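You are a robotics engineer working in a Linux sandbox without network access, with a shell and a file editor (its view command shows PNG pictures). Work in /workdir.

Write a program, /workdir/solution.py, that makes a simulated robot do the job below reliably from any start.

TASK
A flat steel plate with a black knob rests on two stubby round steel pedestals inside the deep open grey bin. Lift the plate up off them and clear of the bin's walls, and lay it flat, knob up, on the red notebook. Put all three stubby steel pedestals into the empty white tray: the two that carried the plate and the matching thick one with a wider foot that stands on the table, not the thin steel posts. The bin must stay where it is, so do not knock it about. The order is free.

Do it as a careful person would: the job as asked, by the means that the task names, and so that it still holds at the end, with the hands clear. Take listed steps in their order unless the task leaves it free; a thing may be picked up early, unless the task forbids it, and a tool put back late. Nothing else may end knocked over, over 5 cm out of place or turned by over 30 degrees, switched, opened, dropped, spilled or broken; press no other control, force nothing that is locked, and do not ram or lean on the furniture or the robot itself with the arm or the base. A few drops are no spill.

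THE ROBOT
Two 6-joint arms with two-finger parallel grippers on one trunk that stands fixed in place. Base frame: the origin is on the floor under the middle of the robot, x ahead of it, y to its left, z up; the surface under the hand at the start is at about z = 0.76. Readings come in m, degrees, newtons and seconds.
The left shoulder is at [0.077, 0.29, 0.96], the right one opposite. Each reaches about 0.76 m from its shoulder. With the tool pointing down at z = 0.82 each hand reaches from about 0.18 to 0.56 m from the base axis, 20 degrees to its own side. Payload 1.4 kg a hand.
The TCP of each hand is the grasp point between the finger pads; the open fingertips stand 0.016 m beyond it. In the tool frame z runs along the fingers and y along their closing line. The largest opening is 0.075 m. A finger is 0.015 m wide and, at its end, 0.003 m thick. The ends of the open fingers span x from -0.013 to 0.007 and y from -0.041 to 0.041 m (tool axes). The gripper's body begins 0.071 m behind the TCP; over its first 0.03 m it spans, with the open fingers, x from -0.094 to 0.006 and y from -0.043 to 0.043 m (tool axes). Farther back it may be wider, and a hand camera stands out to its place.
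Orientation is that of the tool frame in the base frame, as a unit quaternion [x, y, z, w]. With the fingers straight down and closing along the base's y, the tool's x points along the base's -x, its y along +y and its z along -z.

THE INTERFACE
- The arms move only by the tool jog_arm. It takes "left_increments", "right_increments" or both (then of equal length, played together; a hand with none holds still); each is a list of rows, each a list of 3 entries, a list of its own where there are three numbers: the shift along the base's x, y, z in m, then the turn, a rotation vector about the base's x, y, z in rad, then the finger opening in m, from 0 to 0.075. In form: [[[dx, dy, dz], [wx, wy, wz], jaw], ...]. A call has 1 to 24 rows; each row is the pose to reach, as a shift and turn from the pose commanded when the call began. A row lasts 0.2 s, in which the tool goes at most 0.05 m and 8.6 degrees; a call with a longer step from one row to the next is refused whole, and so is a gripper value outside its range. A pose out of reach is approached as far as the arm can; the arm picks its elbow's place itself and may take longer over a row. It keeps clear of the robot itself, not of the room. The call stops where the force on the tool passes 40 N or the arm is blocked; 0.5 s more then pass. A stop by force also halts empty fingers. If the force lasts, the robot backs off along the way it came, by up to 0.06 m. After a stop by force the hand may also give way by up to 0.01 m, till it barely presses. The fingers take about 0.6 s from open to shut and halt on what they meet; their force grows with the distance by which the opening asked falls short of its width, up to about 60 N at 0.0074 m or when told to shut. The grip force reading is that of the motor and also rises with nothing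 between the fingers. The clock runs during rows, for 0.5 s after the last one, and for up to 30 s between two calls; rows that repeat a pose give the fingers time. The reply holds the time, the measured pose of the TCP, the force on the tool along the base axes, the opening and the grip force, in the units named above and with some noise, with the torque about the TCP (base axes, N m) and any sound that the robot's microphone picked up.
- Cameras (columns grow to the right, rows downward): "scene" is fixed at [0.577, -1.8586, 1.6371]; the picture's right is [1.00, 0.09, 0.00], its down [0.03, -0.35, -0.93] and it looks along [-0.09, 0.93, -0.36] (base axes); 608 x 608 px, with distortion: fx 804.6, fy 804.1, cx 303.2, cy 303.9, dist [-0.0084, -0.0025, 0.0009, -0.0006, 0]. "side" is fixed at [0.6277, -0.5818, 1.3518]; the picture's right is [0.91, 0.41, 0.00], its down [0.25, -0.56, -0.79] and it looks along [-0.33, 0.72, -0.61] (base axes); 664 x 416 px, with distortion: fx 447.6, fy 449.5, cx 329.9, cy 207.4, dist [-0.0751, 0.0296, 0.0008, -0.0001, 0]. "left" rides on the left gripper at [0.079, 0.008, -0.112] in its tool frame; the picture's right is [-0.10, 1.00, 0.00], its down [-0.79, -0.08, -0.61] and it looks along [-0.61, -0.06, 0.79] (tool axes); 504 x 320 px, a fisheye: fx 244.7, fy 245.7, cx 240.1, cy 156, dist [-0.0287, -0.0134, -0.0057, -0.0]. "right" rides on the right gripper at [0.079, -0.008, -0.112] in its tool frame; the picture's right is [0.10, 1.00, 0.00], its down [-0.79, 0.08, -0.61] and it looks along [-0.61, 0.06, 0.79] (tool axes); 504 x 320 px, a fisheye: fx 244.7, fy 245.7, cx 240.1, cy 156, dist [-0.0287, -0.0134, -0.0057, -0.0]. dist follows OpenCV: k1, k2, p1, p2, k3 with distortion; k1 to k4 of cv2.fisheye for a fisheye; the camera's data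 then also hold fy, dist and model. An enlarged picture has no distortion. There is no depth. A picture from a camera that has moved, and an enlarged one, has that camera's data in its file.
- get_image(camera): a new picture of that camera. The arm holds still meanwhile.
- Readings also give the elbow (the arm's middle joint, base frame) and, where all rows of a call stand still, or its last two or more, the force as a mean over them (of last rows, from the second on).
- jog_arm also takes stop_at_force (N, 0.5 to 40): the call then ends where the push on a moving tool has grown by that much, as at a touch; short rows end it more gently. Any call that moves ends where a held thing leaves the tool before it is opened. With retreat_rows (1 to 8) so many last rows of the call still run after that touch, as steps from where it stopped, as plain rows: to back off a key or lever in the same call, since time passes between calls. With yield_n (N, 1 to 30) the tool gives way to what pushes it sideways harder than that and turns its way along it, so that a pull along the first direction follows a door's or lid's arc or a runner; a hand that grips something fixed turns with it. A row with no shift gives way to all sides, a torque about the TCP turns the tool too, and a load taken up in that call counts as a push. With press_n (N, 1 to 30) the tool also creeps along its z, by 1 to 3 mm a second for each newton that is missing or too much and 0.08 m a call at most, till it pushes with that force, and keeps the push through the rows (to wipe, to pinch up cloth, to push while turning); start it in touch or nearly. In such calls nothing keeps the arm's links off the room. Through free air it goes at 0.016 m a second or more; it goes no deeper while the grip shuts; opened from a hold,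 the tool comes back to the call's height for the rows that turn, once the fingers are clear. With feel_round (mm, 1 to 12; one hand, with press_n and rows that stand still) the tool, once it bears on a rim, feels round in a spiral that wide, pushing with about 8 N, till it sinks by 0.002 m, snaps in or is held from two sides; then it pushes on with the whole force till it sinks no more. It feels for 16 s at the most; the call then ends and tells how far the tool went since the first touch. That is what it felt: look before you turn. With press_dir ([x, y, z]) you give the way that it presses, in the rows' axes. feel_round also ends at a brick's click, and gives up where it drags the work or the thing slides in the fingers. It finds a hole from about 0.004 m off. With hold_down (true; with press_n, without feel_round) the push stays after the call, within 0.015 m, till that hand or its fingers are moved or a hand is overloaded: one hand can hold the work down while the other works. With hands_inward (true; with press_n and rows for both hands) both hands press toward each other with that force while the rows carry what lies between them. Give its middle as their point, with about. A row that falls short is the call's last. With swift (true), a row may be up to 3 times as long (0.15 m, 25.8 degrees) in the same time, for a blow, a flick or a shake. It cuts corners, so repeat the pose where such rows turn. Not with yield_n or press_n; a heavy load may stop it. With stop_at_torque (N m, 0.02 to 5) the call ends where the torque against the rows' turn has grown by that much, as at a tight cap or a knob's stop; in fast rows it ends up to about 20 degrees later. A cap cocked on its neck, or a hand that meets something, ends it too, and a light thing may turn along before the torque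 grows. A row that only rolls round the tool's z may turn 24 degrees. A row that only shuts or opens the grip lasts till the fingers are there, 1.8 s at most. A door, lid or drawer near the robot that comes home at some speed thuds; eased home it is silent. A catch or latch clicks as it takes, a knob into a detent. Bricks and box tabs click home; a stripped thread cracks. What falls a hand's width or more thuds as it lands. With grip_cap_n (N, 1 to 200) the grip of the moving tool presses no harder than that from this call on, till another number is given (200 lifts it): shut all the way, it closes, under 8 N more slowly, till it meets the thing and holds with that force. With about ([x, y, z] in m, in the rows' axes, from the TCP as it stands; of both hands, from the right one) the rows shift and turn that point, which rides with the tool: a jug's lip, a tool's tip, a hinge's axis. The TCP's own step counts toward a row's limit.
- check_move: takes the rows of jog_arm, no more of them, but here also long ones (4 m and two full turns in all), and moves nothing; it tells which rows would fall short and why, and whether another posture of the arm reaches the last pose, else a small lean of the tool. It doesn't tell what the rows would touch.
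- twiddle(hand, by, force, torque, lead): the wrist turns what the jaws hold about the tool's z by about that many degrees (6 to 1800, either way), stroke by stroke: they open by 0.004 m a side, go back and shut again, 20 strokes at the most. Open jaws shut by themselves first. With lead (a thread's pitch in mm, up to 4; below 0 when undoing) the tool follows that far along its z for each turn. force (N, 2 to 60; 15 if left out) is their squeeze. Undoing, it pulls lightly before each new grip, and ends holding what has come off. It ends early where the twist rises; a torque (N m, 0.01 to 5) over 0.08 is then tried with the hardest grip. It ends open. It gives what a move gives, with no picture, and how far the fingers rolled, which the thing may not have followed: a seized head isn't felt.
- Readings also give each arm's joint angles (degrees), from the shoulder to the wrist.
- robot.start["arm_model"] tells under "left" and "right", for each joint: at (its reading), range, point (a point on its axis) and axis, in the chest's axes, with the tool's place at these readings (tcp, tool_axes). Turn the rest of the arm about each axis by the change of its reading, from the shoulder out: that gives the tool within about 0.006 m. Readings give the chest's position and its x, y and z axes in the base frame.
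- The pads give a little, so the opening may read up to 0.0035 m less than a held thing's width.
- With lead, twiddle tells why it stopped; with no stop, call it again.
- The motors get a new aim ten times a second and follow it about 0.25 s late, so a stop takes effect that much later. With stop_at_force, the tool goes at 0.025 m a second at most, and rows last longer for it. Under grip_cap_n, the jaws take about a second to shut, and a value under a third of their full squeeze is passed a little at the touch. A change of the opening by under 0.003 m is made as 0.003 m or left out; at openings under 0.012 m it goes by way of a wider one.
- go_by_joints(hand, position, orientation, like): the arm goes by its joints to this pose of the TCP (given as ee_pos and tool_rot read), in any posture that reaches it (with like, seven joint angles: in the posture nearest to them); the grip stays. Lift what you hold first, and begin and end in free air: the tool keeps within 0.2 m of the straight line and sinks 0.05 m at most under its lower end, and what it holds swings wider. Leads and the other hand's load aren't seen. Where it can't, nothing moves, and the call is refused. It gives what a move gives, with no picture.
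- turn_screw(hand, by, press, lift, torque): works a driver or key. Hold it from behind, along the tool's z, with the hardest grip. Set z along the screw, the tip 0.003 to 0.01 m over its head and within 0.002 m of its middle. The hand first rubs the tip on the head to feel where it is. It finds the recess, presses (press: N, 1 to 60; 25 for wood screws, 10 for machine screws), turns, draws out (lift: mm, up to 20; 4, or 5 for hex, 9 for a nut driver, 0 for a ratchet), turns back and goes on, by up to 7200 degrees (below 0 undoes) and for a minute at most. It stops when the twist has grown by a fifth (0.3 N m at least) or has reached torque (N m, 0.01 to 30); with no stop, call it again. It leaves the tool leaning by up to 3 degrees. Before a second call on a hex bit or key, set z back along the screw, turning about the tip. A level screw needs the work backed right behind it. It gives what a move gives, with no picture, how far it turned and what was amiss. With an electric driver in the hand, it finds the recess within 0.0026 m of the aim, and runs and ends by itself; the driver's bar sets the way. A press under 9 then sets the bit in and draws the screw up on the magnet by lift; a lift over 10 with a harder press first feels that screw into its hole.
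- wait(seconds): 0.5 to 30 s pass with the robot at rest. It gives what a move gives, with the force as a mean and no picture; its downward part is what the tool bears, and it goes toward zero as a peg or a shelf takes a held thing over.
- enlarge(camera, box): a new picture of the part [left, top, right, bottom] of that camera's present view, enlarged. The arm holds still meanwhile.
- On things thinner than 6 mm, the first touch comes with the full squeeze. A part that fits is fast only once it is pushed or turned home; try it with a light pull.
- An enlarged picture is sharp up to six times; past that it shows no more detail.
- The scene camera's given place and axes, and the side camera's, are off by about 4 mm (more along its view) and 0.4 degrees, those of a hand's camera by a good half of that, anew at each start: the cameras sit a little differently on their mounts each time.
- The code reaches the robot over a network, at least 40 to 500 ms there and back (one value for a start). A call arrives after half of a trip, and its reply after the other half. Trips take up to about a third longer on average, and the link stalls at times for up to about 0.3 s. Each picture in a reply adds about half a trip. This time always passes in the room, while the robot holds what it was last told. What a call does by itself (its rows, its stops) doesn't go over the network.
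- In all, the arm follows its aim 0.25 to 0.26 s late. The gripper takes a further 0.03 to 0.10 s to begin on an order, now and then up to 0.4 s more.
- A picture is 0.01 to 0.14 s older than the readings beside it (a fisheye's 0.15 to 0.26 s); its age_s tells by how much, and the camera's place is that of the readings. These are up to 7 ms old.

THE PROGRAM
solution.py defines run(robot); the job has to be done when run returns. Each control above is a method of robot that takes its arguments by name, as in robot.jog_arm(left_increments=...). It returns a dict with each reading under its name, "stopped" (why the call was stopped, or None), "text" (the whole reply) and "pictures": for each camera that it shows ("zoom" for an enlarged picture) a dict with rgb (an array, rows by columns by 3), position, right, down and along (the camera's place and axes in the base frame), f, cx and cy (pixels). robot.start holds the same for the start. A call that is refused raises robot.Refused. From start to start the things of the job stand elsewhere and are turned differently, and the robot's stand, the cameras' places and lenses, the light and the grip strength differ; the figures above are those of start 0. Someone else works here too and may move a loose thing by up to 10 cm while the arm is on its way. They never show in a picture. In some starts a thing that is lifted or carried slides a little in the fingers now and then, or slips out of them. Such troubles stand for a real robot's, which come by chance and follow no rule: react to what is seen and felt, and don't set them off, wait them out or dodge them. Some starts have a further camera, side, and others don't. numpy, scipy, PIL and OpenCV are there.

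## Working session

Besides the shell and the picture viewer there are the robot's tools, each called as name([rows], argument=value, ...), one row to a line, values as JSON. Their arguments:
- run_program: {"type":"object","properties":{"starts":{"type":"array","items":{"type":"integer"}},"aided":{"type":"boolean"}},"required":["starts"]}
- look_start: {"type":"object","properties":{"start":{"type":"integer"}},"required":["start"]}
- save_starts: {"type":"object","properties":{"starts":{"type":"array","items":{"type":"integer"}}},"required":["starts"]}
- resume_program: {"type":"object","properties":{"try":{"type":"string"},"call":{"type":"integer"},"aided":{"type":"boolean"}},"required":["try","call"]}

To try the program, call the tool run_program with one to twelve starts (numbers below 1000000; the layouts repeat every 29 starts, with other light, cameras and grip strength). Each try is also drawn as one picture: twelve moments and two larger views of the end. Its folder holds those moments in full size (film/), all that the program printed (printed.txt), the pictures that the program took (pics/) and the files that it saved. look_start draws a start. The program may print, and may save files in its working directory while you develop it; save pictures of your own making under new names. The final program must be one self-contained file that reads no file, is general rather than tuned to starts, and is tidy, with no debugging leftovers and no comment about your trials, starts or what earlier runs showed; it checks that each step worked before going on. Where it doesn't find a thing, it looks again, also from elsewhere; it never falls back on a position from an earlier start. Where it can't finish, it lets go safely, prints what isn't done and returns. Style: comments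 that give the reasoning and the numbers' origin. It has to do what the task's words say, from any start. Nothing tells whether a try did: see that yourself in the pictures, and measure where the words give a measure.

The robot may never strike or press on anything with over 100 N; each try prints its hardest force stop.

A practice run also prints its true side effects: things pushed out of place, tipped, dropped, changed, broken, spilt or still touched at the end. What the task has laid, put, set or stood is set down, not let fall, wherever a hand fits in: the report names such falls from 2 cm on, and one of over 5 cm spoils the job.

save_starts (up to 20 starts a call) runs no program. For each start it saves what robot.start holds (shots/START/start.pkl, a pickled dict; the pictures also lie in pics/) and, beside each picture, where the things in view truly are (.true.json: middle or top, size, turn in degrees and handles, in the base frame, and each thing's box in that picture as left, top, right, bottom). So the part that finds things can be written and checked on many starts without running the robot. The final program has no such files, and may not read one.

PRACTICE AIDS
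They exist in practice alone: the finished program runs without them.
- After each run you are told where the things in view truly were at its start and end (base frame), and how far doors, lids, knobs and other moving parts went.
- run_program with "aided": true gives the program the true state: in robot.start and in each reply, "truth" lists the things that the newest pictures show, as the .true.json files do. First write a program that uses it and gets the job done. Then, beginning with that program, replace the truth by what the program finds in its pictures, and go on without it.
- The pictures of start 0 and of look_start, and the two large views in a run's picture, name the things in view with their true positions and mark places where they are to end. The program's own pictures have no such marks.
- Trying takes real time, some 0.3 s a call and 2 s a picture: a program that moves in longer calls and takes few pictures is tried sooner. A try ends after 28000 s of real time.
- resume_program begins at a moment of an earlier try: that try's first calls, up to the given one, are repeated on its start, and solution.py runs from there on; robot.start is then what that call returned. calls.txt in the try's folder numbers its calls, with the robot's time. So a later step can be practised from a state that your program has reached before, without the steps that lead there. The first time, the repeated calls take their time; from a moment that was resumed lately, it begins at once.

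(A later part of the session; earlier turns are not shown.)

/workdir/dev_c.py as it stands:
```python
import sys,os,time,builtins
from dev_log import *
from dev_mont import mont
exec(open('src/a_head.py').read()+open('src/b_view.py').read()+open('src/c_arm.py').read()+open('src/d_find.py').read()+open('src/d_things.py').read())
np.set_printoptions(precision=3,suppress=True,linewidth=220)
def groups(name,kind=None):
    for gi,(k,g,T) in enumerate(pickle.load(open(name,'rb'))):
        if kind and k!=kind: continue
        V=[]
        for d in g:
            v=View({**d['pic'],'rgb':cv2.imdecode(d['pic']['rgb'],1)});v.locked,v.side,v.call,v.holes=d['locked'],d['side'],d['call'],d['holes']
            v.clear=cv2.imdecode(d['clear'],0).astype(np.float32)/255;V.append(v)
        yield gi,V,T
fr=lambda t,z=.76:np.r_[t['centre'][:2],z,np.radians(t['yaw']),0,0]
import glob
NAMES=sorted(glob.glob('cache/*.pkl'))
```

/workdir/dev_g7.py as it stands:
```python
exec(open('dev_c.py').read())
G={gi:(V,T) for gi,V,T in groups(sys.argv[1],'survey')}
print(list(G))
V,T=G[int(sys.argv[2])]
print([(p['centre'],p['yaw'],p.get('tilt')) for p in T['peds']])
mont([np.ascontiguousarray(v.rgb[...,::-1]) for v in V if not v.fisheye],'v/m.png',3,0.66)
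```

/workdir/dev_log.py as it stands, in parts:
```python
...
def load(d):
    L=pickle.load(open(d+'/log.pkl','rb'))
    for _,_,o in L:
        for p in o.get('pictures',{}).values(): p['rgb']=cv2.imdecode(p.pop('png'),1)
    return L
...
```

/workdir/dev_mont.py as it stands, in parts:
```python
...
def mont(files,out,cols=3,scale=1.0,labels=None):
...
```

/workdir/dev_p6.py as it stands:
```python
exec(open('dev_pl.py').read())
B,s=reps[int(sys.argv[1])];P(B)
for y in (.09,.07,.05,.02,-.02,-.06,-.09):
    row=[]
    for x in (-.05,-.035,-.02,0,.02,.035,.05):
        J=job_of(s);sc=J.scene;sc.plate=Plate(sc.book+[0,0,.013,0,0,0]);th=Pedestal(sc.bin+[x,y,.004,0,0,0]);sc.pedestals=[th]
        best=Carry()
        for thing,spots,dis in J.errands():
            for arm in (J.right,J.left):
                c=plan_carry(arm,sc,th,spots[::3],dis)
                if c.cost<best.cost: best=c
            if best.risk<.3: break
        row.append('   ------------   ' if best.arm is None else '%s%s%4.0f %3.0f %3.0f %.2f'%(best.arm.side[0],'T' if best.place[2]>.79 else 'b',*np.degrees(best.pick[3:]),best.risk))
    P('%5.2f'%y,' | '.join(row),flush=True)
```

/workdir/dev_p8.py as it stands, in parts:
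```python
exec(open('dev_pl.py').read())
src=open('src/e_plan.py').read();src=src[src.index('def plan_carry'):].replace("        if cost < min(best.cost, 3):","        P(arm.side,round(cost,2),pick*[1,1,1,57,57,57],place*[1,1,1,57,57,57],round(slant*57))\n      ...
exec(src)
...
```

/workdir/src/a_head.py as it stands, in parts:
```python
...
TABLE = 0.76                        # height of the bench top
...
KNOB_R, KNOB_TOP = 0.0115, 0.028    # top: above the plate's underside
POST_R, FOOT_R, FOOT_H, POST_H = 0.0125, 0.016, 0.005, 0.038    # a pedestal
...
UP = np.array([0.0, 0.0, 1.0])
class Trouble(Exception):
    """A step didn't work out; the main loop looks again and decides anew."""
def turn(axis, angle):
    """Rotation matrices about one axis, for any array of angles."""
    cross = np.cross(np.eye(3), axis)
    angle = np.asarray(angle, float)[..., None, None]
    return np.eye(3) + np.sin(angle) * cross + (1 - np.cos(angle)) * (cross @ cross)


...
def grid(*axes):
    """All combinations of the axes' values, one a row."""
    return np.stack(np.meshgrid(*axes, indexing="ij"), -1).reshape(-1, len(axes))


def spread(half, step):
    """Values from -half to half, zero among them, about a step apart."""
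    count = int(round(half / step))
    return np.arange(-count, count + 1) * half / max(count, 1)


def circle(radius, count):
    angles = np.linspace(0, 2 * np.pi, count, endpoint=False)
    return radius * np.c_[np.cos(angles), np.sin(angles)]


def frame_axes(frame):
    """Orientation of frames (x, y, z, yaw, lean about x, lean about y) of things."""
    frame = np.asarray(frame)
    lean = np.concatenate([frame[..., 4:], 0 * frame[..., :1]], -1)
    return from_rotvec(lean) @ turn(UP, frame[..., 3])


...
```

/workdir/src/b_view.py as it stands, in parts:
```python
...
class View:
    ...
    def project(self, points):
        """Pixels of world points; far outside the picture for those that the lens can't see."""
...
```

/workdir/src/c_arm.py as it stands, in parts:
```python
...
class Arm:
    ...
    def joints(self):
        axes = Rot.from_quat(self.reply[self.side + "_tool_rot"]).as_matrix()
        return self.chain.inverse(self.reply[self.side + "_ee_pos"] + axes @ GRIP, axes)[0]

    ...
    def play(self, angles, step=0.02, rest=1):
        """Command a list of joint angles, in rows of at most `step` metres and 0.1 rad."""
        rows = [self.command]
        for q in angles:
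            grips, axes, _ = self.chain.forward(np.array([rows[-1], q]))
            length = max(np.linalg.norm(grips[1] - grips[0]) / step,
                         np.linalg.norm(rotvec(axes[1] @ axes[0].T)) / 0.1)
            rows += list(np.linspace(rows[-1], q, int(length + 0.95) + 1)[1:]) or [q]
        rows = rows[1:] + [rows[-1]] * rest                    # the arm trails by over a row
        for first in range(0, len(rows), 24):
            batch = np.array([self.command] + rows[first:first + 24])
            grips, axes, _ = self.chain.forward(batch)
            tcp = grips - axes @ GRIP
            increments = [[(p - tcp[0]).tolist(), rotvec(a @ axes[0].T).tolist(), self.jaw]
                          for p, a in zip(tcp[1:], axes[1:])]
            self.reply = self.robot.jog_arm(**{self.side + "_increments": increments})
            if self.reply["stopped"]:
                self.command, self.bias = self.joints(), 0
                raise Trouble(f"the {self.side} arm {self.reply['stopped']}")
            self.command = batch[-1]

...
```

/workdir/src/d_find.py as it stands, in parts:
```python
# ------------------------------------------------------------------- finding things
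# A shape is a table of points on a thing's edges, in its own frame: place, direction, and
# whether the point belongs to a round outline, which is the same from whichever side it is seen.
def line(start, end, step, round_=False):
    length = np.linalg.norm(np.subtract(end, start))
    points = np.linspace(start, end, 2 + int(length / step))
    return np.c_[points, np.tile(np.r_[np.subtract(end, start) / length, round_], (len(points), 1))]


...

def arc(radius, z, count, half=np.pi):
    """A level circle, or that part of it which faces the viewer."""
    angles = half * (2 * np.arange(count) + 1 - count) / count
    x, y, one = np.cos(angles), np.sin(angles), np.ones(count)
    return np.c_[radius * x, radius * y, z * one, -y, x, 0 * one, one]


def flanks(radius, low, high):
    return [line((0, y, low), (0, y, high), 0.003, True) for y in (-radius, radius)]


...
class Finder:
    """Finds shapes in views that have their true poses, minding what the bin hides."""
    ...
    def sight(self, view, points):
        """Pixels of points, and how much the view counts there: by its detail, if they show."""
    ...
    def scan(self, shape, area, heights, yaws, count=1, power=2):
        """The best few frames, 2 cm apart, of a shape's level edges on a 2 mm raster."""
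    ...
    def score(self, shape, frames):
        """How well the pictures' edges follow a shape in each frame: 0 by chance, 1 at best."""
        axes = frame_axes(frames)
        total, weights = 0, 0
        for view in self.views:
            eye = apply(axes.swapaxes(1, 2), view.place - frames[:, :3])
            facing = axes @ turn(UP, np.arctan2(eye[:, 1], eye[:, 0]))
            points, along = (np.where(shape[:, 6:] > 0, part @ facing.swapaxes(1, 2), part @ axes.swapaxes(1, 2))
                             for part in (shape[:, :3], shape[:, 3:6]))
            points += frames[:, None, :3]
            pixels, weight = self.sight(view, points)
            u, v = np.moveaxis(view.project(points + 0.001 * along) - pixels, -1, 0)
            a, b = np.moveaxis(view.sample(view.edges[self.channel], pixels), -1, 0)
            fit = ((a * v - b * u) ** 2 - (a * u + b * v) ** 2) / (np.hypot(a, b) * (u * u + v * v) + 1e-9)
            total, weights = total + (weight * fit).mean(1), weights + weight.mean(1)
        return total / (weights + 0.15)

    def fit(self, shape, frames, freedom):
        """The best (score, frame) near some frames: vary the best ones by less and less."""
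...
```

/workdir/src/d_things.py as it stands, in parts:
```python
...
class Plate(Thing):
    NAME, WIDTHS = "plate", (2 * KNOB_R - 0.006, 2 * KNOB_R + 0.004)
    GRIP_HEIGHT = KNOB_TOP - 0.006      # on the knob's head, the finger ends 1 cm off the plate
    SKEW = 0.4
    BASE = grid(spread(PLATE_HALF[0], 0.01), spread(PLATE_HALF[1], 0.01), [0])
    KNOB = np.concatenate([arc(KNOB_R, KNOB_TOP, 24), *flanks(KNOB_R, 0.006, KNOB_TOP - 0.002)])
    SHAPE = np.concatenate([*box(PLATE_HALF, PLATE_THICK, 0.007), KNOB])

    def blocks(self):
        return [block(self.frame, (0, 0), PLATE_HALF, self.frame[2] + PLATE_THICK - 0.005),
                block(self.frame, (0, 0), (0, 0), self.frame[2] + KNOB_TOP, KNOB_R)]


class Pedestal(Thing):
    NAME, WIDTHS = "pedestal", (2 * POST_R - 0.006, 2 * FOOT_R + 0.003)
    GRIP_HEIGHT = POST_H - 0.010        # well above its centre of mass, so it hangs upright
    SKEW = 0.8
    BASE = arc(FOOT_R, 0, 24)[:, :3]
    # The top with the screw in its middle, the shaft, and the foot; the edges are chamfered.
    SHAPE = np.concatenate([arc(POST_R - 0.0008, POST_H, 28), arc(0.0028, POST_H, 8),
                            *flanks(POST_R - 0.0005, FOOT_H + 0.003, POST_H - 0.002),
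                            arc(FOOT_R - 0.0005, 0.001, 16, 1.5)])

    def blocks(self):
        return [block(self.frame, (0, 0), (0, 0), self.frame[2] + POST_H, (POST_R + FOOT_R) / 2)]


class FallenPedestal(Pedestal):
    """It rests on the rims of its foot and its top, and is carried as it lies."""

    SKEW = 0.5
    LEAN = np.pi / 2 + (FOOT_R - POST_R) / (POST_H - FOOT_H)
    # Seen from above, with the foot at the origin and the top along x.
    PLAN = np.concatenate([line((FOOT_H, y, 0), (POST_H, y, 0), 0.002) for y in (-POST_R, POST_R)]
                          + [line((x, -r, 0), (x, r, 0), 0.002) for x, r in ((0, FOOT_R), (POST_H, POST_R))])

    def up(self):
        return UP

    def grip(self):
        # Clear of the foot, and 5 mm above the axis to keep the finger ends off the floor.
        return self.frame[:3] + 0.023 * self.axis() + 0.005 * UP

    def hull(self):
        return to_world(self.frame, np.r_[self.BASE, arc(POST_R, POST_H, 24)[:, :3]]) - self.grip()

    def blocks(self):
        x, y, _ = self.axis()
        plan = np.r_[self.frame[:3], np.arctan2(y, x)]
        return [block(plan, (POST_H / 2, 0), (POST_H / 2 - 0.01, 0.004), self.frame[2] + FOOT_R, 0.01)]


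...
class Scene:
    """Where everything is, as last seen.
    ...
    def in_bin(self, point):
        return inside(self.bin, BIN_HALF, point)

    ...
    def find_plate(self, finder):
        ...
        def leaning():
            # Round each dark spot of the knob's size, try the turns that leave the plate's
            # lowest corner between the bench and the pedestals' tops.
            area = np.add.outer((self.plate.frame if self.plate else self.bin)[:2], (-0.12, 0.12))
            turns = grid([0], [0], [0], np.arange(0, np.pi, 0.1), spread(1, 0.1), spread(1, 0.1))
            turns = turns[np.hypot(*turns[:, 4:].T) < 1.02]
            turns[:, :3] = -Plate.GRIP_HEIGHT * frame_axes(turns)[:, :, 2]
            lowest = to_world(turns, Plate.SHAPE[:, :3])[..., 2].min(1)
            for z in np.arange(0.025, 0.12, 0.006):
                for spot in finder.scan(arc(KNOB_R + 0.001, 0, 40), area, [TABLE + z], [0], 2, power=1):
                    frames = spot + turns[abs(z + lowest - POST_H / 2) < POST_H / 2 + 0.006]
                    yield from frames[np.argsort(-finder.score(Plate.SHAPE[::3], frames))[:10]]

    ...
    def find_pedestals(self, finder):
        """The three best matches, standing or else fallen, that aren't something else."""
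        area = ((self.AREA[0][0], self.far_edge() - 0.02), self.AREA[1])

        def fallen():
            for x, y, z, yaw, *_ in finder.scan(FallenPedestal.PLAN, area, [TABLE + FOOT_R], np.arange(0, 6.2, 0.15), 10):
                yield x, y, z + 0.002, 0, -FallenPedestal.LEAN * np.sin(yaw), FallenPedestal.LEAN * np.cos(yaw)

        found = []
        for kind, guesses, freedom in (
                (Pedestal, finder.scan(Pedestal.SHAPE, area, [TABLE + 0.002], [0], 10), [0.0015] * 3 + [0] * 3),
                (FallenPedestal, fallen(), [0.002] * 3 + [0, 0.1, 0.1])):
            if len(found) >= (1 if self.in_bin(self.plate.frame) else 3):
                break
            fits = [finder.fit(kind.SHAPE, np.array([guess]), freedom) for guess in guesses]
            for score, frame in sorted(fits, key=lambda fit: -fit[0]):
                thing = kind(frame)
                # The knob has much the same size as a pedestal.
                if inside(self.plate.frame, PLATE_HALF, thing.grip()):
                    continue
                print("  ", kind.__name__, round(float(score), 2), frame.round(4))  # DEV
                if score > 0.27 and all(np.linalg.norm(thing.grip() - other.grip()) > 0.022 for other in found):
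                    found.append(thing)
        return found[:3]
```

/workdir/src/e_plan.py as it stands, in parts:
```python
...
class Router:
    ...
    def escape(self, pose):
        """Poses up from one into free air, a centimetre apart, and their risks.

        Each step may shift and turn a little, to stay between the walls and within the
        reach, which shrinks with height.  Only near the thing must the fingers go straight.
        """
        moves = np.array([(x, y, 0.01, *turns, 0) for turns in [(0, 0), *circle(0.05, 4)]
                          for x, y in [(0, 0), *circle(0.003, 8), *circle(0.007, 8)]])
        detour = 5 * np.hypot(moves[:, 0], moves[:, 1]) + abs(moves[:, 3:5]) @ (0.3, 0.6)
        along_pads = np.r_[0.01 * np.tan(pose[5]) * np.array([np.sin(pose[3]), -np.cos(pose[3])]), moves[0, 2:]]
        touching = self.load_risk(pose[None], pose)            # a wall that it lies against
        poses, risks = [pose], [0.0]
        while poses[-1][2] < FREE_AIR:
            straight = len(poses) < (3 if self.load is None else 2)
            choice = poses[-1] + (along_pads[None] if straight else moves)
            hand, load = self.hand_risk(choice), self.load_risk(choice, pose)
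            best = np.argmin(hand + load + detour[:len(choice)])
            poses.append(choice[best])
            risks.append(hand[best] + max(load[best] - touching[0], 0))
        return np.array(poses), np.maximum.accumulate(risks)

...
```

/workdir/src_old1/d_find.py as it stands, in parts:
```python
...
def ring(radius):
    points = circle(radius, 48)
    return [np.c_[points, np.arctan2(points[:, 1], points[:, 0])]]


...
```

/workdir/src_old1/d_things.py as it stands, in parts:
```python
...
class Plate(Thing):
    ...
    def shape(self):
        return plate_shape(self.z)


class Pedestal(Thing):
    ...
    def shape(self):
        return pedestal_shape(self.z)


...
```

```bash
cd /workdir; export OMP_NUM_THREADS=1 OPENBLAS_NUM_THREADS=1; python3 - <<'E'
import re
s=open('src/e_plan.py').read()
s=s.replace("""        moves = np.array([(x, y, 0.01, *turns, 0) for turns in [(0, 0), *circle(0.05, 4)]
                          for x, y in [(0, 0), *circle(0.003, 8), *circle(0.007, 8)]])
        detour = 5 * np.hypot(moves[:, 0], moves[:, 1]) + abs(moves[:, 3:5]) @ (0.3, 0.6)
""","""        moves = np.array([(x, y, 0.01, *turns) for turns in [(0, 0, 0), *0.05 * np.eye(3), *-0.05 * np.eye(3)]
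                          for x, y in [(0, 0), *circle(0.003, 8), *circle(0.007, 8)]])
        detour = 5 * np.hypot(moves[:, 0], moves[:, 1]) + abs(moves[:, 3:]) @ (0.3, 0.6, 0.7)
""")
open('src/e_plan.py','w').write(s)
s=open('src/c_arm.py').read()
s=s.replace("""        for q in angles:
            grips,""","""        for q in np.clip(angles, *(self.chain.limits + (0.02, -0.02)).T):      # a degree to spare
            grips,""")
s=s.replace("""            if self.reply["stopped"]:
                self.command, self.bias = self.joints(), 0
                raise Trouble(f"the {self.side} arm {self.reply['stopped']}")
""","""            # Either ends the call early, and the next one counts from where the arm is then.
            if self.reply["stopped"] or "out of reach" in self.reply["text"]:
                self.command, self.bias = self.joints(), 0
                raise Trouble(f"the {self.side} arm {self.reply['stopped'] or 'fell short of a pose'}")
""")
open('src/c_arm.py','w').write(s)
E
sed -i 's/for x in (-.05,-.035,-.02,0,.02,.035,.05)/for x in (-.037,-.02,.02,.037)/; s/for y in (.09,.07,.05,.02,-.02,-.06,-.09)/for y in (.075,.035,-.02,-.086)/' dev_p6.py
python3 -c "
exec(open('dev_pl.py').read());P([r[0] for r in reps])"; (time python3 dev_p6.py 6 > v/o6.txt) 2>&1 | grep real & python3 dev_p6.py 0 > v/o0.txt; wait; cat v/o0.txt v/o6.txt
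```

```text
[(0.45, -0.2), (0.45, -0.15), (0.45, -0.1), (0.5, -0.2), (0.5, -0.15), (0.5, -0.1), (0.55, -0.2), (0.55, -0.15), (0.55, -0.1)]
real	0m58.211s
(0.45, -0.2)
 0.07 rT -90   0 -16 0.45 | rT -90   0  -8 0.07 | rT -90   0   8 0.07 | rT -90   0  16 0.44
 0.04 rT   0   4   0 0.05 | rT   0  16   0 0.07 | rT -90   0   8 0.10 | rb -95 -16  16 0.35
-0.02 rT   0   4   0 0.05 | rT   0  16   0 0.07 | rT  90   8  -8 0.06 | rT  80  32 -16 0.30
-0.09 rT  90   0  16 0.47 | rT  90   0   8 0.08 | rT  90  -4  -8 0.09 | rT  95 -12 -16 0.43
(0.55, -0.2)
 0.07 rb   5   8  24 0.71 | rT  90  48   0 0.48 | rT  90  48  -8 0.24 | rb -90   4  16 0.48
 0.04 rb   0   8   0 0.07 | rT   0  20   0 0.10 | rT  85  28  -8 0.16 | rT  85  28 -16 0.56
-0.02 rb   0   8   0 0.07 | rT   0  20   0 0.09 | rT  85  32  -8 0.04 | rT  80  32 -16 0.30
-0.09    ------------    | rb  90   4   8 0.15 | rT -80  44   8 0.16 | rT -80  44  16 0.46
```

```bash
cd /workdir; export OMP_NUM_THREADS=1 OPENBLAS_NUM_THREADS=1; cat > dev_g8.py <<'E'
exec(open('dev_c.py').read())
for n in NAMES:
    for gi,(k,g,T) in enumerate(pickle.load(open(n,'rb'))):
        f=[(p['centre'],p['yaw'],p.get('tilt')) for p in T['peds'] if p.get('tilt',0)>30]
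        if f: print(n,gi,k,len(g),f)
E
python3 dev_g8.py; python3 - <<'E'
import pickle
T=pickle.load(open('/workdir/cache/011_start7.pkl','rb'))[15][2];print(T['peds'][0])
E
sed -i 's/for v in V if not v.fisheye\]/for v in V if not v.fisheye][-3:]/; s/3,0.66/3,0.8/' dev_g7.py; python3 dev_g7.py cache/011_start7.pkl 10
```

```text
cache/011_start7.pkl 8 survey 11 [([0.45, -0.217, 0.778], -98.0, 96)]
cache/011_start7.pkl 9 hover 1 [([0.45, -0.217, 0.778], -98.0, 96)]
cache/011_start7.pkl 10 survey 11 [([0.45, -0.217, 0.778], -98.0, 96)]
cache/011_start7.pkl 11 survey 11 [([0.45, -0.217, 0.778], -98.0, 96)]
cache/011_start7.pkl 12 survey 15 [([0.45, -0.217, 0.778], -98.0, 96), ([0.386, 0.017, 0.774], 10.0, 96)]
cache/011_start7.pkl 13 survey 11 [([0.386, 0.017, 0.774], 10.0, 96)]
cache/011_start7.pkl 14 hover 1 [([0.386, 0.017, 0.774], 10.0, 96)]
cache/011_start7.pkl 15 survey 11 [([0.553, 0.062, 0.778], 117.0, 96)]
cache/011_start7.pkl 16 survey 11 [([0.553, 0.062, 0.778], 117.0, 96)]
cache/011_start7.pkl 17 survey 11 [([0.553, 0.062, 0.778], 117.0, 96)]
cache/011_start7.pkl 18 survey 11 [([0.553, 0.062, 0.778], 117.0, 96)]
cache/011_start7.pkl 19 survey 11 [([0.553, 0.062, 0.778], 117.0, 96)]
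cache/011_start7.pkl 20 hover 1 [([0.553, 0.062, 0.778], 117.0, 96)]
cache/011_start7.pkl 21 survey 11 [([0.553, 0.062, 0.778], 117.0, 96)]
cache/011_start7.pkl 22 hover 1 [([0.553, 0.062, 0.778], 117.0, 96)]
{'name': 'tall pedestal', 'centre': [0.553, 0.062, 0.778], 'size': [0.032, 0.032, 0.038], 'yaw': 117.0, 'tilt': 96, 'foot_top_z': [0.758, 0.799]}
[0, 2, 4, 6, 8, 10, 11, 12, 13, 15, 16, 17, 18, 19, 21]
[([0.45, -0.217, 0.778], -98.0, 96), ([0.513, 0.05, 0.783], -160.0, 0), ([0.466, 0.049, 0.783], -25.0, 0)]
```

View /workdir/v/m.png

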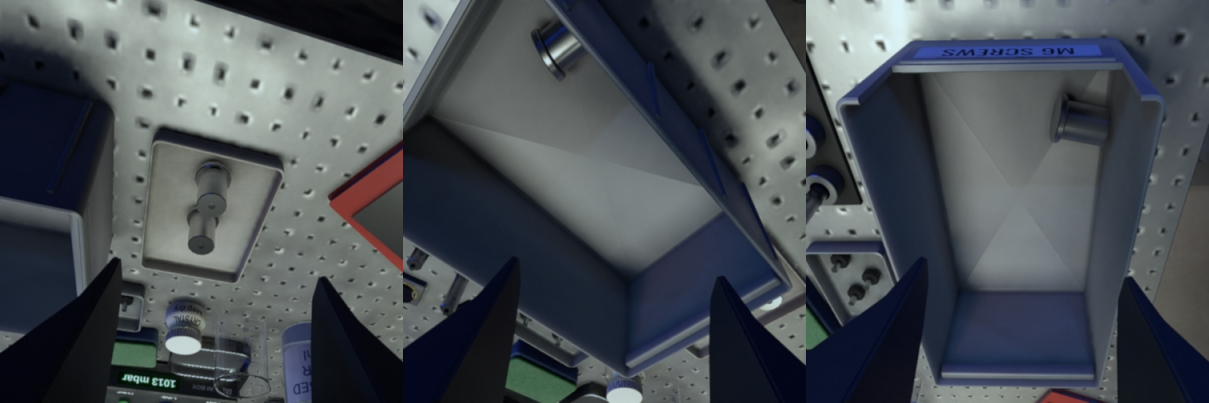

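```bash
cd /workdir; export OMP_NUM_THREADS=1 OPENBLAS_NUM_THREADS=1; cat > dev_g9.py <<'E'
exec(open('dev_c.py').read())
LE=FallenPedestal.LEAN
def lying(c,yaw):
    f=np.r_[0,0,0,0,-LE*np.sin(yaw),LE*np.cos(yaw)];f[:3]=np.array(c)-.019*frame_axes(f)[:,2];return f
fl=flanks(POST_R-.0005,FOOT_H+.003,POST_H-.002)
SH={'old':Pedestal.SHAPE,
 'near':np.concatenate([arc(POST_R-.0005,POST_H,14,1.5),*fl,arc(FOOT_R-.0005,.0005,16,1.5),arc(FOOT_R-.0005,FOOT_H,16,1.5)]),
 'near2':np.concatenate([arc(POST_R-.0005,POST_H,14,1.5),*fl,arc(FOOT_R-.0005,.0005,16,1.5),arc(FOOT_R-.0005,FOOT_H,16,1.5),*flanks(FOOT_R,0,FOOT_H)]),
 'arcs':np.concatenate([arc(POST_R-.0005,POST_H,14,1.5),arc(FOOT_R-.0005,.0005,16,1.5),arc(FOOT_R-.0005,FOOT_H,16,1.5)]),
 'flanks':np.concatenate(fl)}
if __name__=='__main__':
  for gi,V,T in groups('cache/011_start7.pkl'):
    P=[p for p in T['peds'] if p['tilt']>30]
    if not P or gi in(12,20,22): continue
    V=[v for v in V if v.locked or len(V)==1];F=Finder(V,fr(T['parts bin']));p=P[0];row=[]
    g=np.array([lying(p['centre'],np.radians(p['yaw']-90))])
    for k,S in SH.items():
        s,f=F.fit(S,g,[.001]*3+[0,.04,.04]);row.append('%s %.2f %s'%(k,s,(1e3*(f-g[0])[:3]).round()))
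    print(gi,*row)
E
python3 dev_g9.py
```

```text
8 old 0.29 [-2. -2.  1.] near 0.33 [-0. -1. -0.] near2 0.32 [-0. -2. -0.] arcs 0.26 [ 0. -2.  0.] flanks 0.51 [-0. -2.  2.]
9 old 0.10 [-4.  2. -0.] near 0.00 [0. 0. 0.] near2 0.00 [0. 0. 0.] arcs 0.00 [0. 0. 0.] flanks 0.00 [0. 0. 0.]
10 old 0.29 [-2. -1. -0.] near 0.28 [-0. -1.  0.] near2 0.27 [-0. -2.  1.] arcs 0.21 [-0. -0. -0.] flanks 0.56 [-0.  0. -3.]
11 old 0.30 [-2. -1.  1.] near 0.35 [-0. -1. -0.] near2 0.33 [-0. -1. -0.] arcs 0.29 [ 0. -2.  1.] flanks 0.50 [-0. -2.  2.]
13 old 0.21 [1. 1. 1.] near 0.23 [ 1.  1. -0.] near2 0.22 [2. 1. 1.] arcs 0.12 [1. 1. 0.] flanks 0.50 [ 2. -0.  1.]
14 old 0.27 [1. 1. 0.] near 0.32 [ 0.  1. -0.] near2 0.29 [1. 2. 1.] arcs 0.20 [ 3.  1. -1.] flanks 0.45 [ 1. -1.  1.]
15 old 0.07 [ 1.  5. -3.] near 0.10 [ 2.  2. -3.] near2 0.09 [-0.  5. -1.] arcs 0.13 [ 3. -4.  2.] flanks 0.23 [-5.  1. -3.]
16 old 0.06 [ 0.  1. -0.] near 0.09 [-3.  6.  1.] near2 0.09 [-4.  3.  0.] arcs 0.05 [ 1. -3.  2.] flanks 0.17 [-5.  2. -2.]
17 old 0.08 [ 2. -0. -4.] near 0.12 [-2.  1. -1.] near2 0.12 [-2.  1. -1.] arcs 0.13 [-0. -2.  1.] flanks 0.24 [-3.  0. -3.]
18 old 0.07 [2. 0. 1.] near 0.07 [-0. -2. -3.] near2 0.07 [-3.  3. -1.] arcs 0.06 [ 0. -4.  1.] flanks 0.20 [-4. -1. -4.]
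19 old 0.06 [ 1. -0. -3.] near 0.10 [ 1. -2. -2.] near2 0.08 [ 0.  3. -1.] arcs 0.06 [-2. -1.  3.] flanks 0.22 [-3.  2. -2.]
21 old 0.05 [-1.  5.  1.] near 0.09 [ 1. -1. -2.] near2 0.09 [ 2. -1. -3.] arcs 0.08 [ 2. -3.  2.] flanks 0.25 [-4. -1. -5.]
```

```bash
cd /workdir; export OMP_NUM_THREADS=1 OPENBLAS_NUM_THREADS=1; cat > dev_g10.py <<'E'
__name__='x';exec(open('dev_g9.py').read())
ims=[]
for gi,V,T in groups('cache/011_start7.pkl'):
    P=[p for p in T['peds'] if p['tilt']>30]
    if not P or gi in(9,12,20,22): continue
    V=[v for v in V if v.locked or len(V)==1];F=Finder(V,fr(T['parts bin']));p=P[0];row=[]
    g=np.array([lying(p['centre']+d,y) for y in np.arange(0,6.28,.1) for d in grid([-.002,0,.002],[-.002,0,.002],[0])])
    for k,S in list(SH.items())[1::-1]:
        s,f=F.fit(S,g,[.001]*3+[0,.04,.04]);a=frame_axes(f)[:,2];row.append('%s %.2f %s %.0f'%(k,s,(1e3*(f[:3]+.019*a-p['centre'])).round(),np.degrees(np.arctan2(a[1],a[0]))))
        if k=='near': fb=f
    print(gi,*row)
    if gi in (10,13,15):
        for v in V:
            if v.fisheye: continue
            px,w=F.sight(v,(fb[:3]+.019*frame_axes(fb)[:,2])[None,None])
            if w[0,0]<.1: continue
            ax=frame_axes(fb);eye=(v.place-fb[:3])@ax;pts=SH['near'][:,:3]@(ax@turn(UP,np.arctan2(eye[1],eye[0]))).T+fb[:3]
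            c=px[0,0];im=cv2.resize(cv2.getRectSubPix(np.ascontiguousarray(v.rgb[...,::-1]),(100,100),tuple(map(float,c))),None,fx=3,fy=3,interpolation=cv2.INTER_CUBIC)
            im=(255*(im/im.max())**.7).astype(np.uint8)
            for q in v.project(pts): cv2.circle(im,tuple(map(int,(q-c+50)*3)),1,(0,255,0),-1)
            ims.append(im)
mont(ims,'v/m.png',4)
E
python3 dev_g10.py
```

```text
8 near 0.33 [0. 0. 0.] 167 old 0.36 [-3.  0.  3.] -10
10 near 0.29 [-4.  2. -1.] -9 old 0.30 [ 2. -1.  3.] -10
11 near 0.35 [0. 0. 0.] 167 old 0.32 [ 1. -4.  1.] -15
13 near 0.39 [1. 1. 1.] -96 old 0.34 [0. 1. 1.] -96
14 near 0.47 [-1.  2.  1.] -97 old 0.36 [-1. -1.  0.] -96
15 near 0.29 [-1. -0.  2.] 1 old 0.23 [-1.  1.  2.] 1
16 near 0.33 [-1.  0.  2.] 0 old 0.25 [-0.  0.  1.] 1
17 near 0.29 [-0.  0.  2.] 0 old 0.22 [-0.  0.  2.] -1
18 near 0.32 [-1.  0.  2.] -0 old 0.25 [-1.  1.  2.] 0
19 near 0.30 [-1.  0.  2.] 0 old 0.21 [-0.  0.  1.] 0
21 near 0.30 [-1.  0.  2.] 1 old 0.22 [-0.  1.  2.] 0
```

View /workdir/v/m.png

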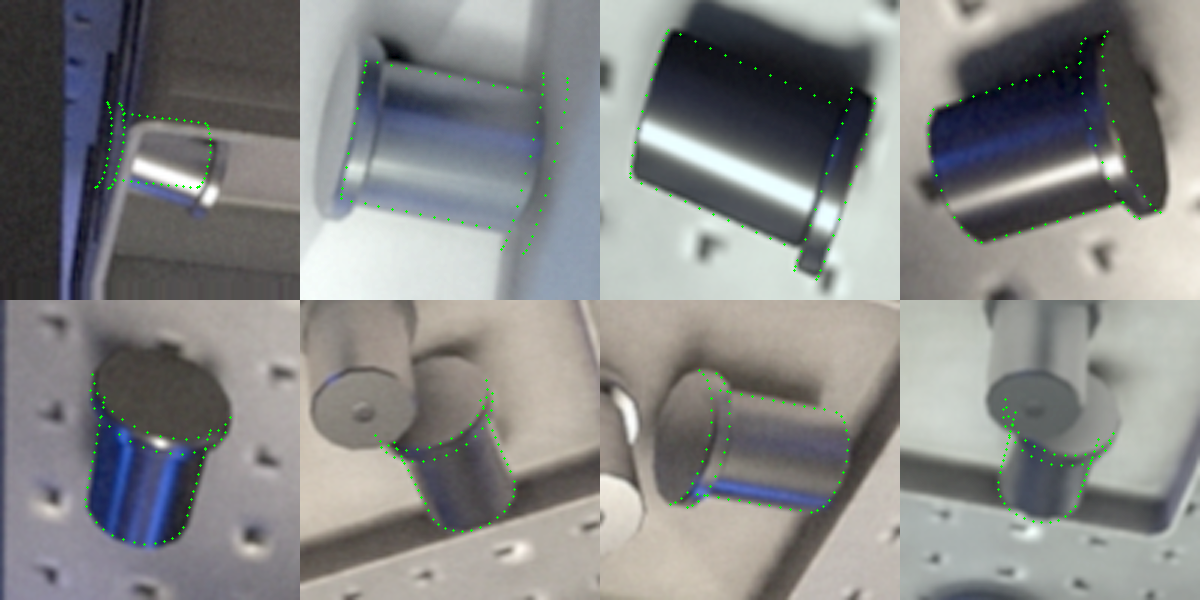

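```bash
cd /workdir; export OMP_NUM_THREADS=1 OPENBLAS_NUM_THREADS=1; python3 - <<'E'
s=open('src/d_find.py').read()
s=s.replace('''# A shape is a table of points on a thing's edges, in its own frame: place, direction, and
# whether the point belongs to a round outline, which is the same from whichever side it is seen.
def line(start, end, step, round_=False):
    length = np.linalg.norm(np.subtract(end, start))
    points = np.linspace(start, end, 2 + int(length / step))
    return np.c_[points, np.tile(np.r_[np.subtract(end, start) / length, round_], (len(points), 1))]
''','''# A shape is a table of points on a thing's edges, in its own frame.  Columns: place; direction;
# whether the point belongs to a round outline, which is the same from whichever side it is
# seen; and whether it shows only from above (1), only from below (-1) or always (0).
def line(start, end, step, round_=False):
    length = np.linalg.norm(np.subtract(end, start))
    points = np.linspace(start, end, 2 + int(length / step))
    return np.c_[points, np.tile(np.r_[np.subtract(end, start) / length, round_, 0], (len(points), 1))]
''')
s=s.replace('''def arc(radius, z, count, half=np.pi):
    """A level circle, or that part of it which faces the viewer."""
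    angles = half * (2 * np.arange(count) + 1 - count) / count
    x, y, one = np.cos(angles), np.sin(angles), np.ones(count)
    return np.c_[radius * x, radius * y, z * one, -y, x, 0 * one, one]
''','''def ring(radius, z, count, face=1):
    """The edge of a cylinder's top (1) or bottom (-1), whose far half the cylinder may hide."""
    (x, y), one = circle(1, count).T, np.ones(count)
    return np.c_[radius * x, radius * y, z * one, -y, x, 0 * one, one, face * (x < 0.01)]
''')
s=s.replace("np.where(shape[:, 6:] > 0,","np.where(shape[:, 6:7] > 0,")
s=s.replace('''            pixels, weight = self.sight(view, points)
            u, v =''','''            pixels, weight = self.sight(view, points)
            weight *= eye[:, 2:] * shape[:, 7] >= 0
            u, v =''')
open('src/d_find.py','w').write(s)
s=open('src/d_things.py').read()
s=s.replace("arc(KNOB_R, KNOB_TOP, 24)","ring(KNOB_R, KNOB_TOP, 24)").replace("arc(FOOT_R, 0, 24)","ring(FOOT_R, 0, 24)").replace("arc(POST_R, POST_H, 24)","ring(POST_R, POST_H, 24)").replace("arc(KNOB_R + 0.001, 0, 40)","ring(KNOB_R + 0.001, 0, 40)")
s=s.replace('''[arc(POST_R - 0.0008, POST_H, 28), arc(0.0028, POST_H, 8),
                            *flanks(POST_R - 0.0005, FOOT_H + 0.003, POST_H - 0.002),
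                            arc(FOOT_R - 0.0005, 0.001, 16, 1.5)])''','''[ring(POST_R - 0.0008, POST_H, 28), ring(0.0028, POST_H, 8),
                            *flanks(POST_R - 0.0005, FOOT_H + 0.003, POST_H - 0.002),
                            ring(FOOT_R - 0.0005, 0.001, 32, -1)])''')
open('src/d_things.py','w').write(s)
E
cat > dev_g9.py <<'E'
exec(open('dev_c.py').read())
LE=FallenPedestal.LEAN
def lying(c,yaw):
    f=np.r_[0,0,0,0,-LE*np.sin(yaw),LE*np.cos(yaw)];f[:3]=np.array(c)-.019*frame_axes(f)[:,2];return f
fl=flanks(POST_R-.0005,FOOT_H+.003,POST_H-.002)
up=ring(FOOT_R-.0005,FOOT_H,24);up=up[up[:,7]==0]
SH={'uni':Pedestal.SHAPE,
 'uni+':np.concatenate([Pedestal.SHAPE,up]),
 'noscrew':np.concatenate([ring(POST_R-.0005,POST_H,28),*fl,ring(FOOT_R-.0003,.0005,32,-1)]),
 'noscrew+':np.concatenate([ring(POST_R-.0005,POST_H,28),*fl,ring(FOOT_R-.0003,.0005,32,-1),up])}
if __name__=='__main__':
  for gi,V,T in groups('cache/011_start7.pkl'):
    P=[p for p in T['peds'] if p['tilt']>30]
    if not P or gi in(9,12,20,22,17,18,19): continue
    V=[v for v in V if v.locked or len(V)==1];F=Finder(V,fr(T['parts bin']));p=P[0];row=[]
    y=np.radians(167 if gi<12 else -96 if gi<15 else 0)
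    for k,S in SH.items():
        row.append('%s %.2f/%.2f up %.2f'%(k,*[F.fit(S,np.array([lying(p['centre'],y+d)]),[.001]*3+[0,.04,.04])[0] for d in(0,np.pi)],np.mean([F.fit(S,np.array([[*q['centre'][:2],q['centre'][2]-.019,0,0,0]]),[.001]*3+[0]*3)[0] for q in T['peds'] if q['tilt']<10] or 0)))
    print(gi,*row)
E
python3 dev_g9.py
```

```text
8 uni 0.38/0.37 up 0.46 uni+ 0.35/0.36 up 0.44 noscrew 0.41/0.37 up 0.48 noscrew+ 0.37/0.36 up 0.47
10 uni 0.36/0.37 up 0.41 uni+ 0.31/0.31 up 0.39 noscrew 0.38/0.38 up 0.42 noscrew+ 0.33/0.31 up 0.40
11 uni 0.39/0.32 up 0.42 uni+ 0.36/0.35 up 0.40 noscrew 0.41/0.31 up 0.43 noscrew+ 0.38/0.34 up 0.42
13 uni 0.43/0.30 up 0.40 uni+ 0.39/0.25 up 0.39 noscrew 0.45/0.31 up 0.41 noscrew+ 0.40/0.26 up 0.40
14 uni 0.49/0.23 up 0.42 uni+ 0.45/0.23 up 0.40 noscrew 0.53/0.24 up 0.46 noscrew+ 0.48/0.24 up 0.43
15 uni 0.32/0.17 up 0.39 uni+ 0.29/0.16 up 0.38 noscrew 0.33/0.19 up 0.38 noscrew+ 0.29/0.17 up 0.38
16 uni 0.35/0.21 up 0.39 uni+ 0.33/0.18 up 0.37 noscrew 0.36/0.25 up 0.38 noscrew+ 0.34/0.22 up 0.37
21 uni 0.33/0.17 up 0.40 uni+ 0.29/0.16 up 0.38 noscrew 0.34/0.21 up 0.39 noscrew+ 0.30/0.19 up 0.37
```

```bash
cd /workdir; export OMP_NUM_THREADS=1 OPENBLAS_NUM_THREADS=1; python3 - <<'E'
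s=open('src/d_things.py').read()
s=s.replace('''[ring(POST_R - 0.0008, POST_H, 28), ring(0.0028, POST_H, 8),
                            *flanks(POST_R - 0.0005, FOOT_H + 0.003, POST_H - 0.002),
                            ring(FOOT_R - 0.0005, 0.001, 32, -1)])''','''[ring(POST_R - 0.0005, POST_H, 28), ring(FOOT_R - 0.0003, 0.0005, 32, -1),
                            *flanks(POST_R - 0.0005, FOOT_H + 0.003, POST_H - 0.002)])''')
open('src/d_things.py','w').write(s)
E
cat > dev_g11.py <<'E'
__name__='x';exec(open('dev_g9.py').read())
S=Pedestal.SHAPE
blob=np.concatenate([line((.008,y,0),(.034,y,0),.002) for y in spread(.014,.002)]+[line((x,-.014,0),(x,.014,0),.002) for x in np.r_[-.008:.006:.002,.036:.049:.002]])
ends=np.concatenate([line((.008,y,0),(.034,y,0),.002) for y in spread(.014,.002)]+[line((x,-.014,0),(x,.014,0),.001) for x in np.r_[-.002:.005:.002,.036:.041:.002]])
for gi,V,T in groups('cache/011_start7.pkl','survey'):
    P=[p for p in T['peds'] if p['tilt']>30]
    if not P or gi in(12,17,18): continue
    V=[v for v in V if v.locked];F=Finder(V,fr(T['parts bin']));p=P[0];row=[]
    for k,pl in dict(old=FallenPedestal.PLAN,blob=blob,ends=ends).items():
        t=time.time()
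        C=F.scan(pl,((.26,.62),(-.5,.45)),[TABLE+FOOT_R+.004],np.arange(0,6.2,.2),30)
        c=C[:,:2]+.019*np.c_[np.cos(C[:,3]),np.sin(C[:,3])];d=np.linalg.norm(c-p['centre'][:2],axis=1);i=np.argmax(d<.012)
        row.append('%s rank %d d %.0f yaw %.0f (%.0fs)'%(k,i,1e3*d[i],np.degrees(C[i,3]),time.time()-t))
    print(gi,*row)
E
python3 dev_g11.py
```

```text
8 old rank 2 d 4 yaw 344 (1s) blob rank 0 d 6 yaw 0 (1s) ends rank 0 d 1 yaw 172 (1s)
10 old rank 0 d 3 yaw 172 (1s) blob rank 0 d 6 yaw 0 (1s) ends rank 0 d 1 yaw 172 (1s)
11 old rank 2 d 4 yaw 344 (1s) blob rank 0 d 1 yaw 172 (1s) ends rank 0 d 1 yaw 172 (1s)
13 old rank 1 d 7 yaw 80 (1s) blob rank 0 d 2 yaw 264 (1s) ends rank 0 d 2 yaw 264 (1s)
15 old rank 0 d 10 yaw 183 (1s) blob rank 6 d 6 yaw 0 (1s) ends rank 3 d 10 yaw 0 (1s)
16 old rank 0 d 10 yaw 183 (1s) blob rank 1 d 8 yaw 0 (1s) ends rank 0 d 10 yaw 183 (1s)
19 old rank 0 d 10 yaw 183 (1s) blob rank 2 d 6 yaw 0 (1s) ends rank 0 d 10 yaw 183 (1s)
21 old rank 0 d 10 yaw 183 (1s) blob rank 4 d 6 yaw 0 (1s) ends rank 0 d 10 yaw 183 (1s)
```

```bash
cd /workdir; export OMP_NUM_THREADS=1 OPENBLAS_NUM_THREADS=1; python3 - <<'E'
s=open('src/d_things.py').read()
s=s.replace('''    # Seen from above, with the foot at the origin and the top along x.
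    PLAN = np.concatenate([line((FOOT_H, y, 0), (POST_H, y, 0), 0.002) for y in (-POST_R, POST_R)]
                          + [line((x, -r, 0), (x, r, 0), 0.002) for x, r in ((0, FOOT_R), (POST_H, POST_R))])
''','''    # Roughly, from above: the polished shaft is streaked lengthwise, with edges across its ends.
    PLAN = np.concatenate([line((-0.013, y, 0), (0.013, y, 0), 0.002) for y in spread(0.014, 0.002)]
                          + [line((end * x, -0.014, 0), (end * x, 0.014, 0), 0.002)
                             for end in (-1, 1) for x in np.arange(0.015, 0.026, 0.002)])

    @classmethod
    def guesses(cls, match):
        """Frames round a match of the plan, which doesn't tell at which end the foot is."""
        along, across, yaw, end = grid(spread(0.009, 0.003) - POST_H / 2, spread(0.004, 0.002),
                                       spread(0.15, 0.15), [0, np.pi]).T
        way = np.exp(1j * (match[3] + yaw + end))
        foot, lean = complex(*match[:2]) + (along + 1j * across) * way, 1j * cls.LEAN * way
        return np.c_[foot.real, foot.imag, match[2] + 0 * yaw, 0 * yaw, lean.real, lean.imag]
''')
a=s.index("        def fallen():");b=s.index("                thing = kind(frame)")
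s=s[:a]+'''        def standing():
            for match in finder.scan(Pedestal.SHAPE, area, [TABLE + 0.002], [0], 10):
                yield finder.fit(Pedestal.SHAPE, match[None], [0.0015] * 3 + [0] * 3)

        def fallen():
            for match in finder.scan(FallenPedestal.PLAN, area, [TABLE + FOOT_R + 0.002], self.HALF_TURN[::4], 15):
                yield finder.fit(Pedestal.SHAPE, FallenPedestal.guesses(match), [0.001] * 3 + [0, 0.04, 0.04])

        found = []
        for kind, fits in ((Pedestal, standing()), (FallenPedestal, fallen())):
            if len(found) >= (1 if self.in_bin(self.plate.frame) else 3):
                break
            for score, frame in sorted(fits, key=lambda fit: -fit[0]):
'''+s[b:]
s=s.replace('''print("  ", kind.__name__, round(float(score), 2), frame.round(4))  # DEV''','''print("  ", kind.__name__, round(float(score), 2), frame.round(4), finder.score(Pedestal.SHAPE[:60], frame[None]).round(2))  # DEV''')
open('src/d_things.py','w').write(s)
E
cat > dev_g12.py <<'E'
exec(open('dev_c.py').read())
# all fallen candidates, true and false, in every survey
for n in sys.argv[1:]:
  for gi,V,T in groups(n,'survey'):
    V=[v for v in V if v.locked]
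    if len(V)<9 or len(V)>13: continue
    F=Finder(V,fr(T['parts bin']));t=time.time();out=[]
    for m in F.scan(FallenPedestal.PLAN,((.26,T['parts bin']['centre'][0]+.12),(-.5,.45)),[TABLE+FOOT_R+.002],Scene.HALF_TURN[::4],15):
        s,f=F.fit(Pedestal.SHAPE,FallenPedestal.guesses(m),[.001]*3+[0,.04,.04]);c=f[:3]+.019*frame_axes(f)[:,2]
        near=[p for p in T['peds'] if np.linalg.norm(c[:2]-p['centre'][:2])<.022]
        out.append((s,F.score(Pedestal.SHAPE[:60],f[None])[0],c,'TRUE' if near and near[0]['tilt']>30 else 'up' if near else ''))
    out.sort(key=lambda o:-o[0])
    print(n[6:],gi,'%.0fs'%(time.time()-t),' | '.join('%.2f/%.2f %s%s'%(s,r,c[:2].round(2),k) for s,r,c,k in out[:3]),flush=True)
E
python3 dev_g12.py cache/011_start7.pkl > v/o1.txt & python3 dev_g12.py cache/011_start9.pkl cache/011_start10.pkl cache/011_start5.pkl > v/o2.txt; wait; cat v/o1.txt v/o2.txt
```

```text
011_start7.pkl 0 6s 0.26/0.31 [ 0.46 -0.25] | 0.24/0.32 [ 0.47 -0.14] | 0.22/0.29 [ 0.54 -0.26]
011_start7.pkl 2 5s 0.31/0.26 [ 0.33 -0.29] | 0.26/0.35 [ 0.42 -0.22] | 0.20/0.15 [ 0.45 -0.06]
011_start7.pkl 4 5s 0.31/0.26 [ 0.33 -0.29] | 0.25/0.35 [ 0.41 -0.22] | 0.24/0.29 [ 0.59 -0.05]
011_start7.pkl 6 5s 0.22/0.27 [ 0.59 -0.05] | 0.22/0.29 [0.45 0.09] | 0.21/0.28 [0.45 0.01]
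011_start7.pkl 8 5s 0.38/0.31 [ 0.45 -0.21]TRUE | 0.29/0.33 [ 0.59 -0.06] | 0.28/0.16 [ 0.45 -0.24]TRUE
011_start7.pkl 10 5s 0.35/0.32 [ 0.45 -0.22]TRUE | 0.26/0.31 [ 0.45 -0.21]TRUE | 0.25/0.21 [ 0.45 -0.24]
011_start7.pkl 11 5s 0.41/0.38 [ 0.45 -0.22]TRUE | 0.28/0.32 [ 0.44 -0.23]TRUE | 0.26/0.31 [ 0.59 -0.06]
011_start7.pkl 13 5s 0.45/0.39 [0.39 0.02]TRUE | 0.24/0.28 [0.45 0.09] | 0.23/0.36 [0.41 0.02]
011_start7.pkl 15 5s 0.33/0.30 [0.55 0.06]TRUE | 0.25/0.33 [ 0.41 -0.22] | 0.24/0.25 [0.45 0.09]
011_start7.pkl 16 5s 0.36/0.35 [0.55 0.06]TRUE | 0.28/0.31 [ 0.59 -0.06] | 0.23/0.22 [0.57 0.08]
011_start7.pkl 17 5s 0.31/0.30 [0.55 0.06]TRUE | 0.24/0.26 [ 0.58 -0.06] | 0.20/0.14 [ 0.55 -0.24]
011_start7.pkl 18 5s 0.30/0.26 [0.55 0.06]TRUE | 0.28/0.29 [0.45 0.29] | 0.28/0.33 [ 0.59 -0.05]
011_start7.pkl 19 4s 0.33/0.27 [0.55 0.06]TRUE | 0.24/0.27 [ 0.59 -0.06] | 0.22/0.07 [0.27 0.35]
011_start7.pkl 21 5s 0.34/0.30 [0.55 0.06]TRUE | 0.25/0.35 [ 0.41 -0.22] | 0.24/0.27 [0.45 0.09]
011_start9.pkl 0 6s 0.44/0.58 [ 0.57 -0.26] | 0.41/0.60 [ 0.57 -0.25] | 0.40/0.56 [ 0.57 -0.22]
011_start9.pkl 2 5s 0.36/0.29 [ 0.57 -0.14] | 0.36/0.50 [ 0.37 -0.29] | 0.27/0.33 [ 0.33 -0.11]up
011_start9.pkl 4 5s 0.36/0.50 [ 0.37 -0.29] | 0.25/0.33 [ 0.33 -0.14] | 0.23/0.13 [ 0.52 -0.29]
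011_start9.pkl 6 5s 0.36/0.50 [ 0.37 -0.29] | 0.28/0.35 [ 0.33 -0.12]up | 0.26/0.34 [ 0.33 -0.14]
011_start9.pkl 8 5s 0.38/0.39 [ 0.4  -0.29]up | 0.38/0.51 [0.28 0.41] | 0.36/0.45 [0.28 0.43]
011_start9.pkl 10 5s 0.37/0.50 [ 0.37 -0.29] | 0.24/0.34 [ 0.33 -0.15] | 0.23/0.27 [0.36 0.3 ]
011_start10.pkl 0 6s 0.22/0.13 [ 0.45 -0.06] | 0.21/0.26 [0.45 0.01] | 0.20/0.25 [ 0.59 -0.04]
011_start10.pkl 2 5s 0.23/0.21 [0.37 0.24] | 0.21/0.24 [ 0.59 -0.05] | 0.20/0.20 [0.45 0.09]
011_start10.pkl 4 5s 0.24/0.28 [ 0.59 -0.05] | 0.20/0.27 [0.45 0.09] | 0.20/0.27 [0.45 0.01]
011_start10.pkl 6 5s 0.23/0.29 [ 0.59 -0.04] | 0.22/0.24 [0.45 0.09] | 0.20/0.25 [0.45 0.01]
011_start10.pkl 8 5s 0.24/0.22 [0.37 0.24] | 0.22/0.25 [0.45 0.09] | 0.21/0.24 [ 0.59 -0.05]
011_start5.pkl 0 5s 0.33/0.39 [ 0.51 -0.09] | 0.28/0.30 [ 0.51 -0.07] | 0.23/0.28 [0.5  0.09]
011_start5.pkl 2 5s 0.27/0.25 [ 0.5  -0.07] | 0.27/0.38 [0.45 0.24] | 0.26/0.31 [ 0.5  -0.05]
011_start5.pkl 4 5s 0.24/0.20 [0.34 0.44] | 0.23/0.20 [ 0.5  -0.07] | 0.22/0.30 [0.5  0.09]
011_start5.pkl 6 5s 0.26/0.33 [ 0.5  -0.05] | 0.22/0.25 [0.5  0.09] | 0.22/0.20 [ 0.5  -0.07]
011_start5.pkl 8 5s 0.27/0.25 [ 0.5  -0.07] | 0.24/0.31 [0.5  0.09] | 0.21/0.30 [0.5  0.03]
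011_start5.pkl 10 5s 0.27/0.24 [ 0.5  -0.07] | 0.24/0.30 [0.5  0.09] | 0.23/0.29 [ 0.51 -0.23]
```

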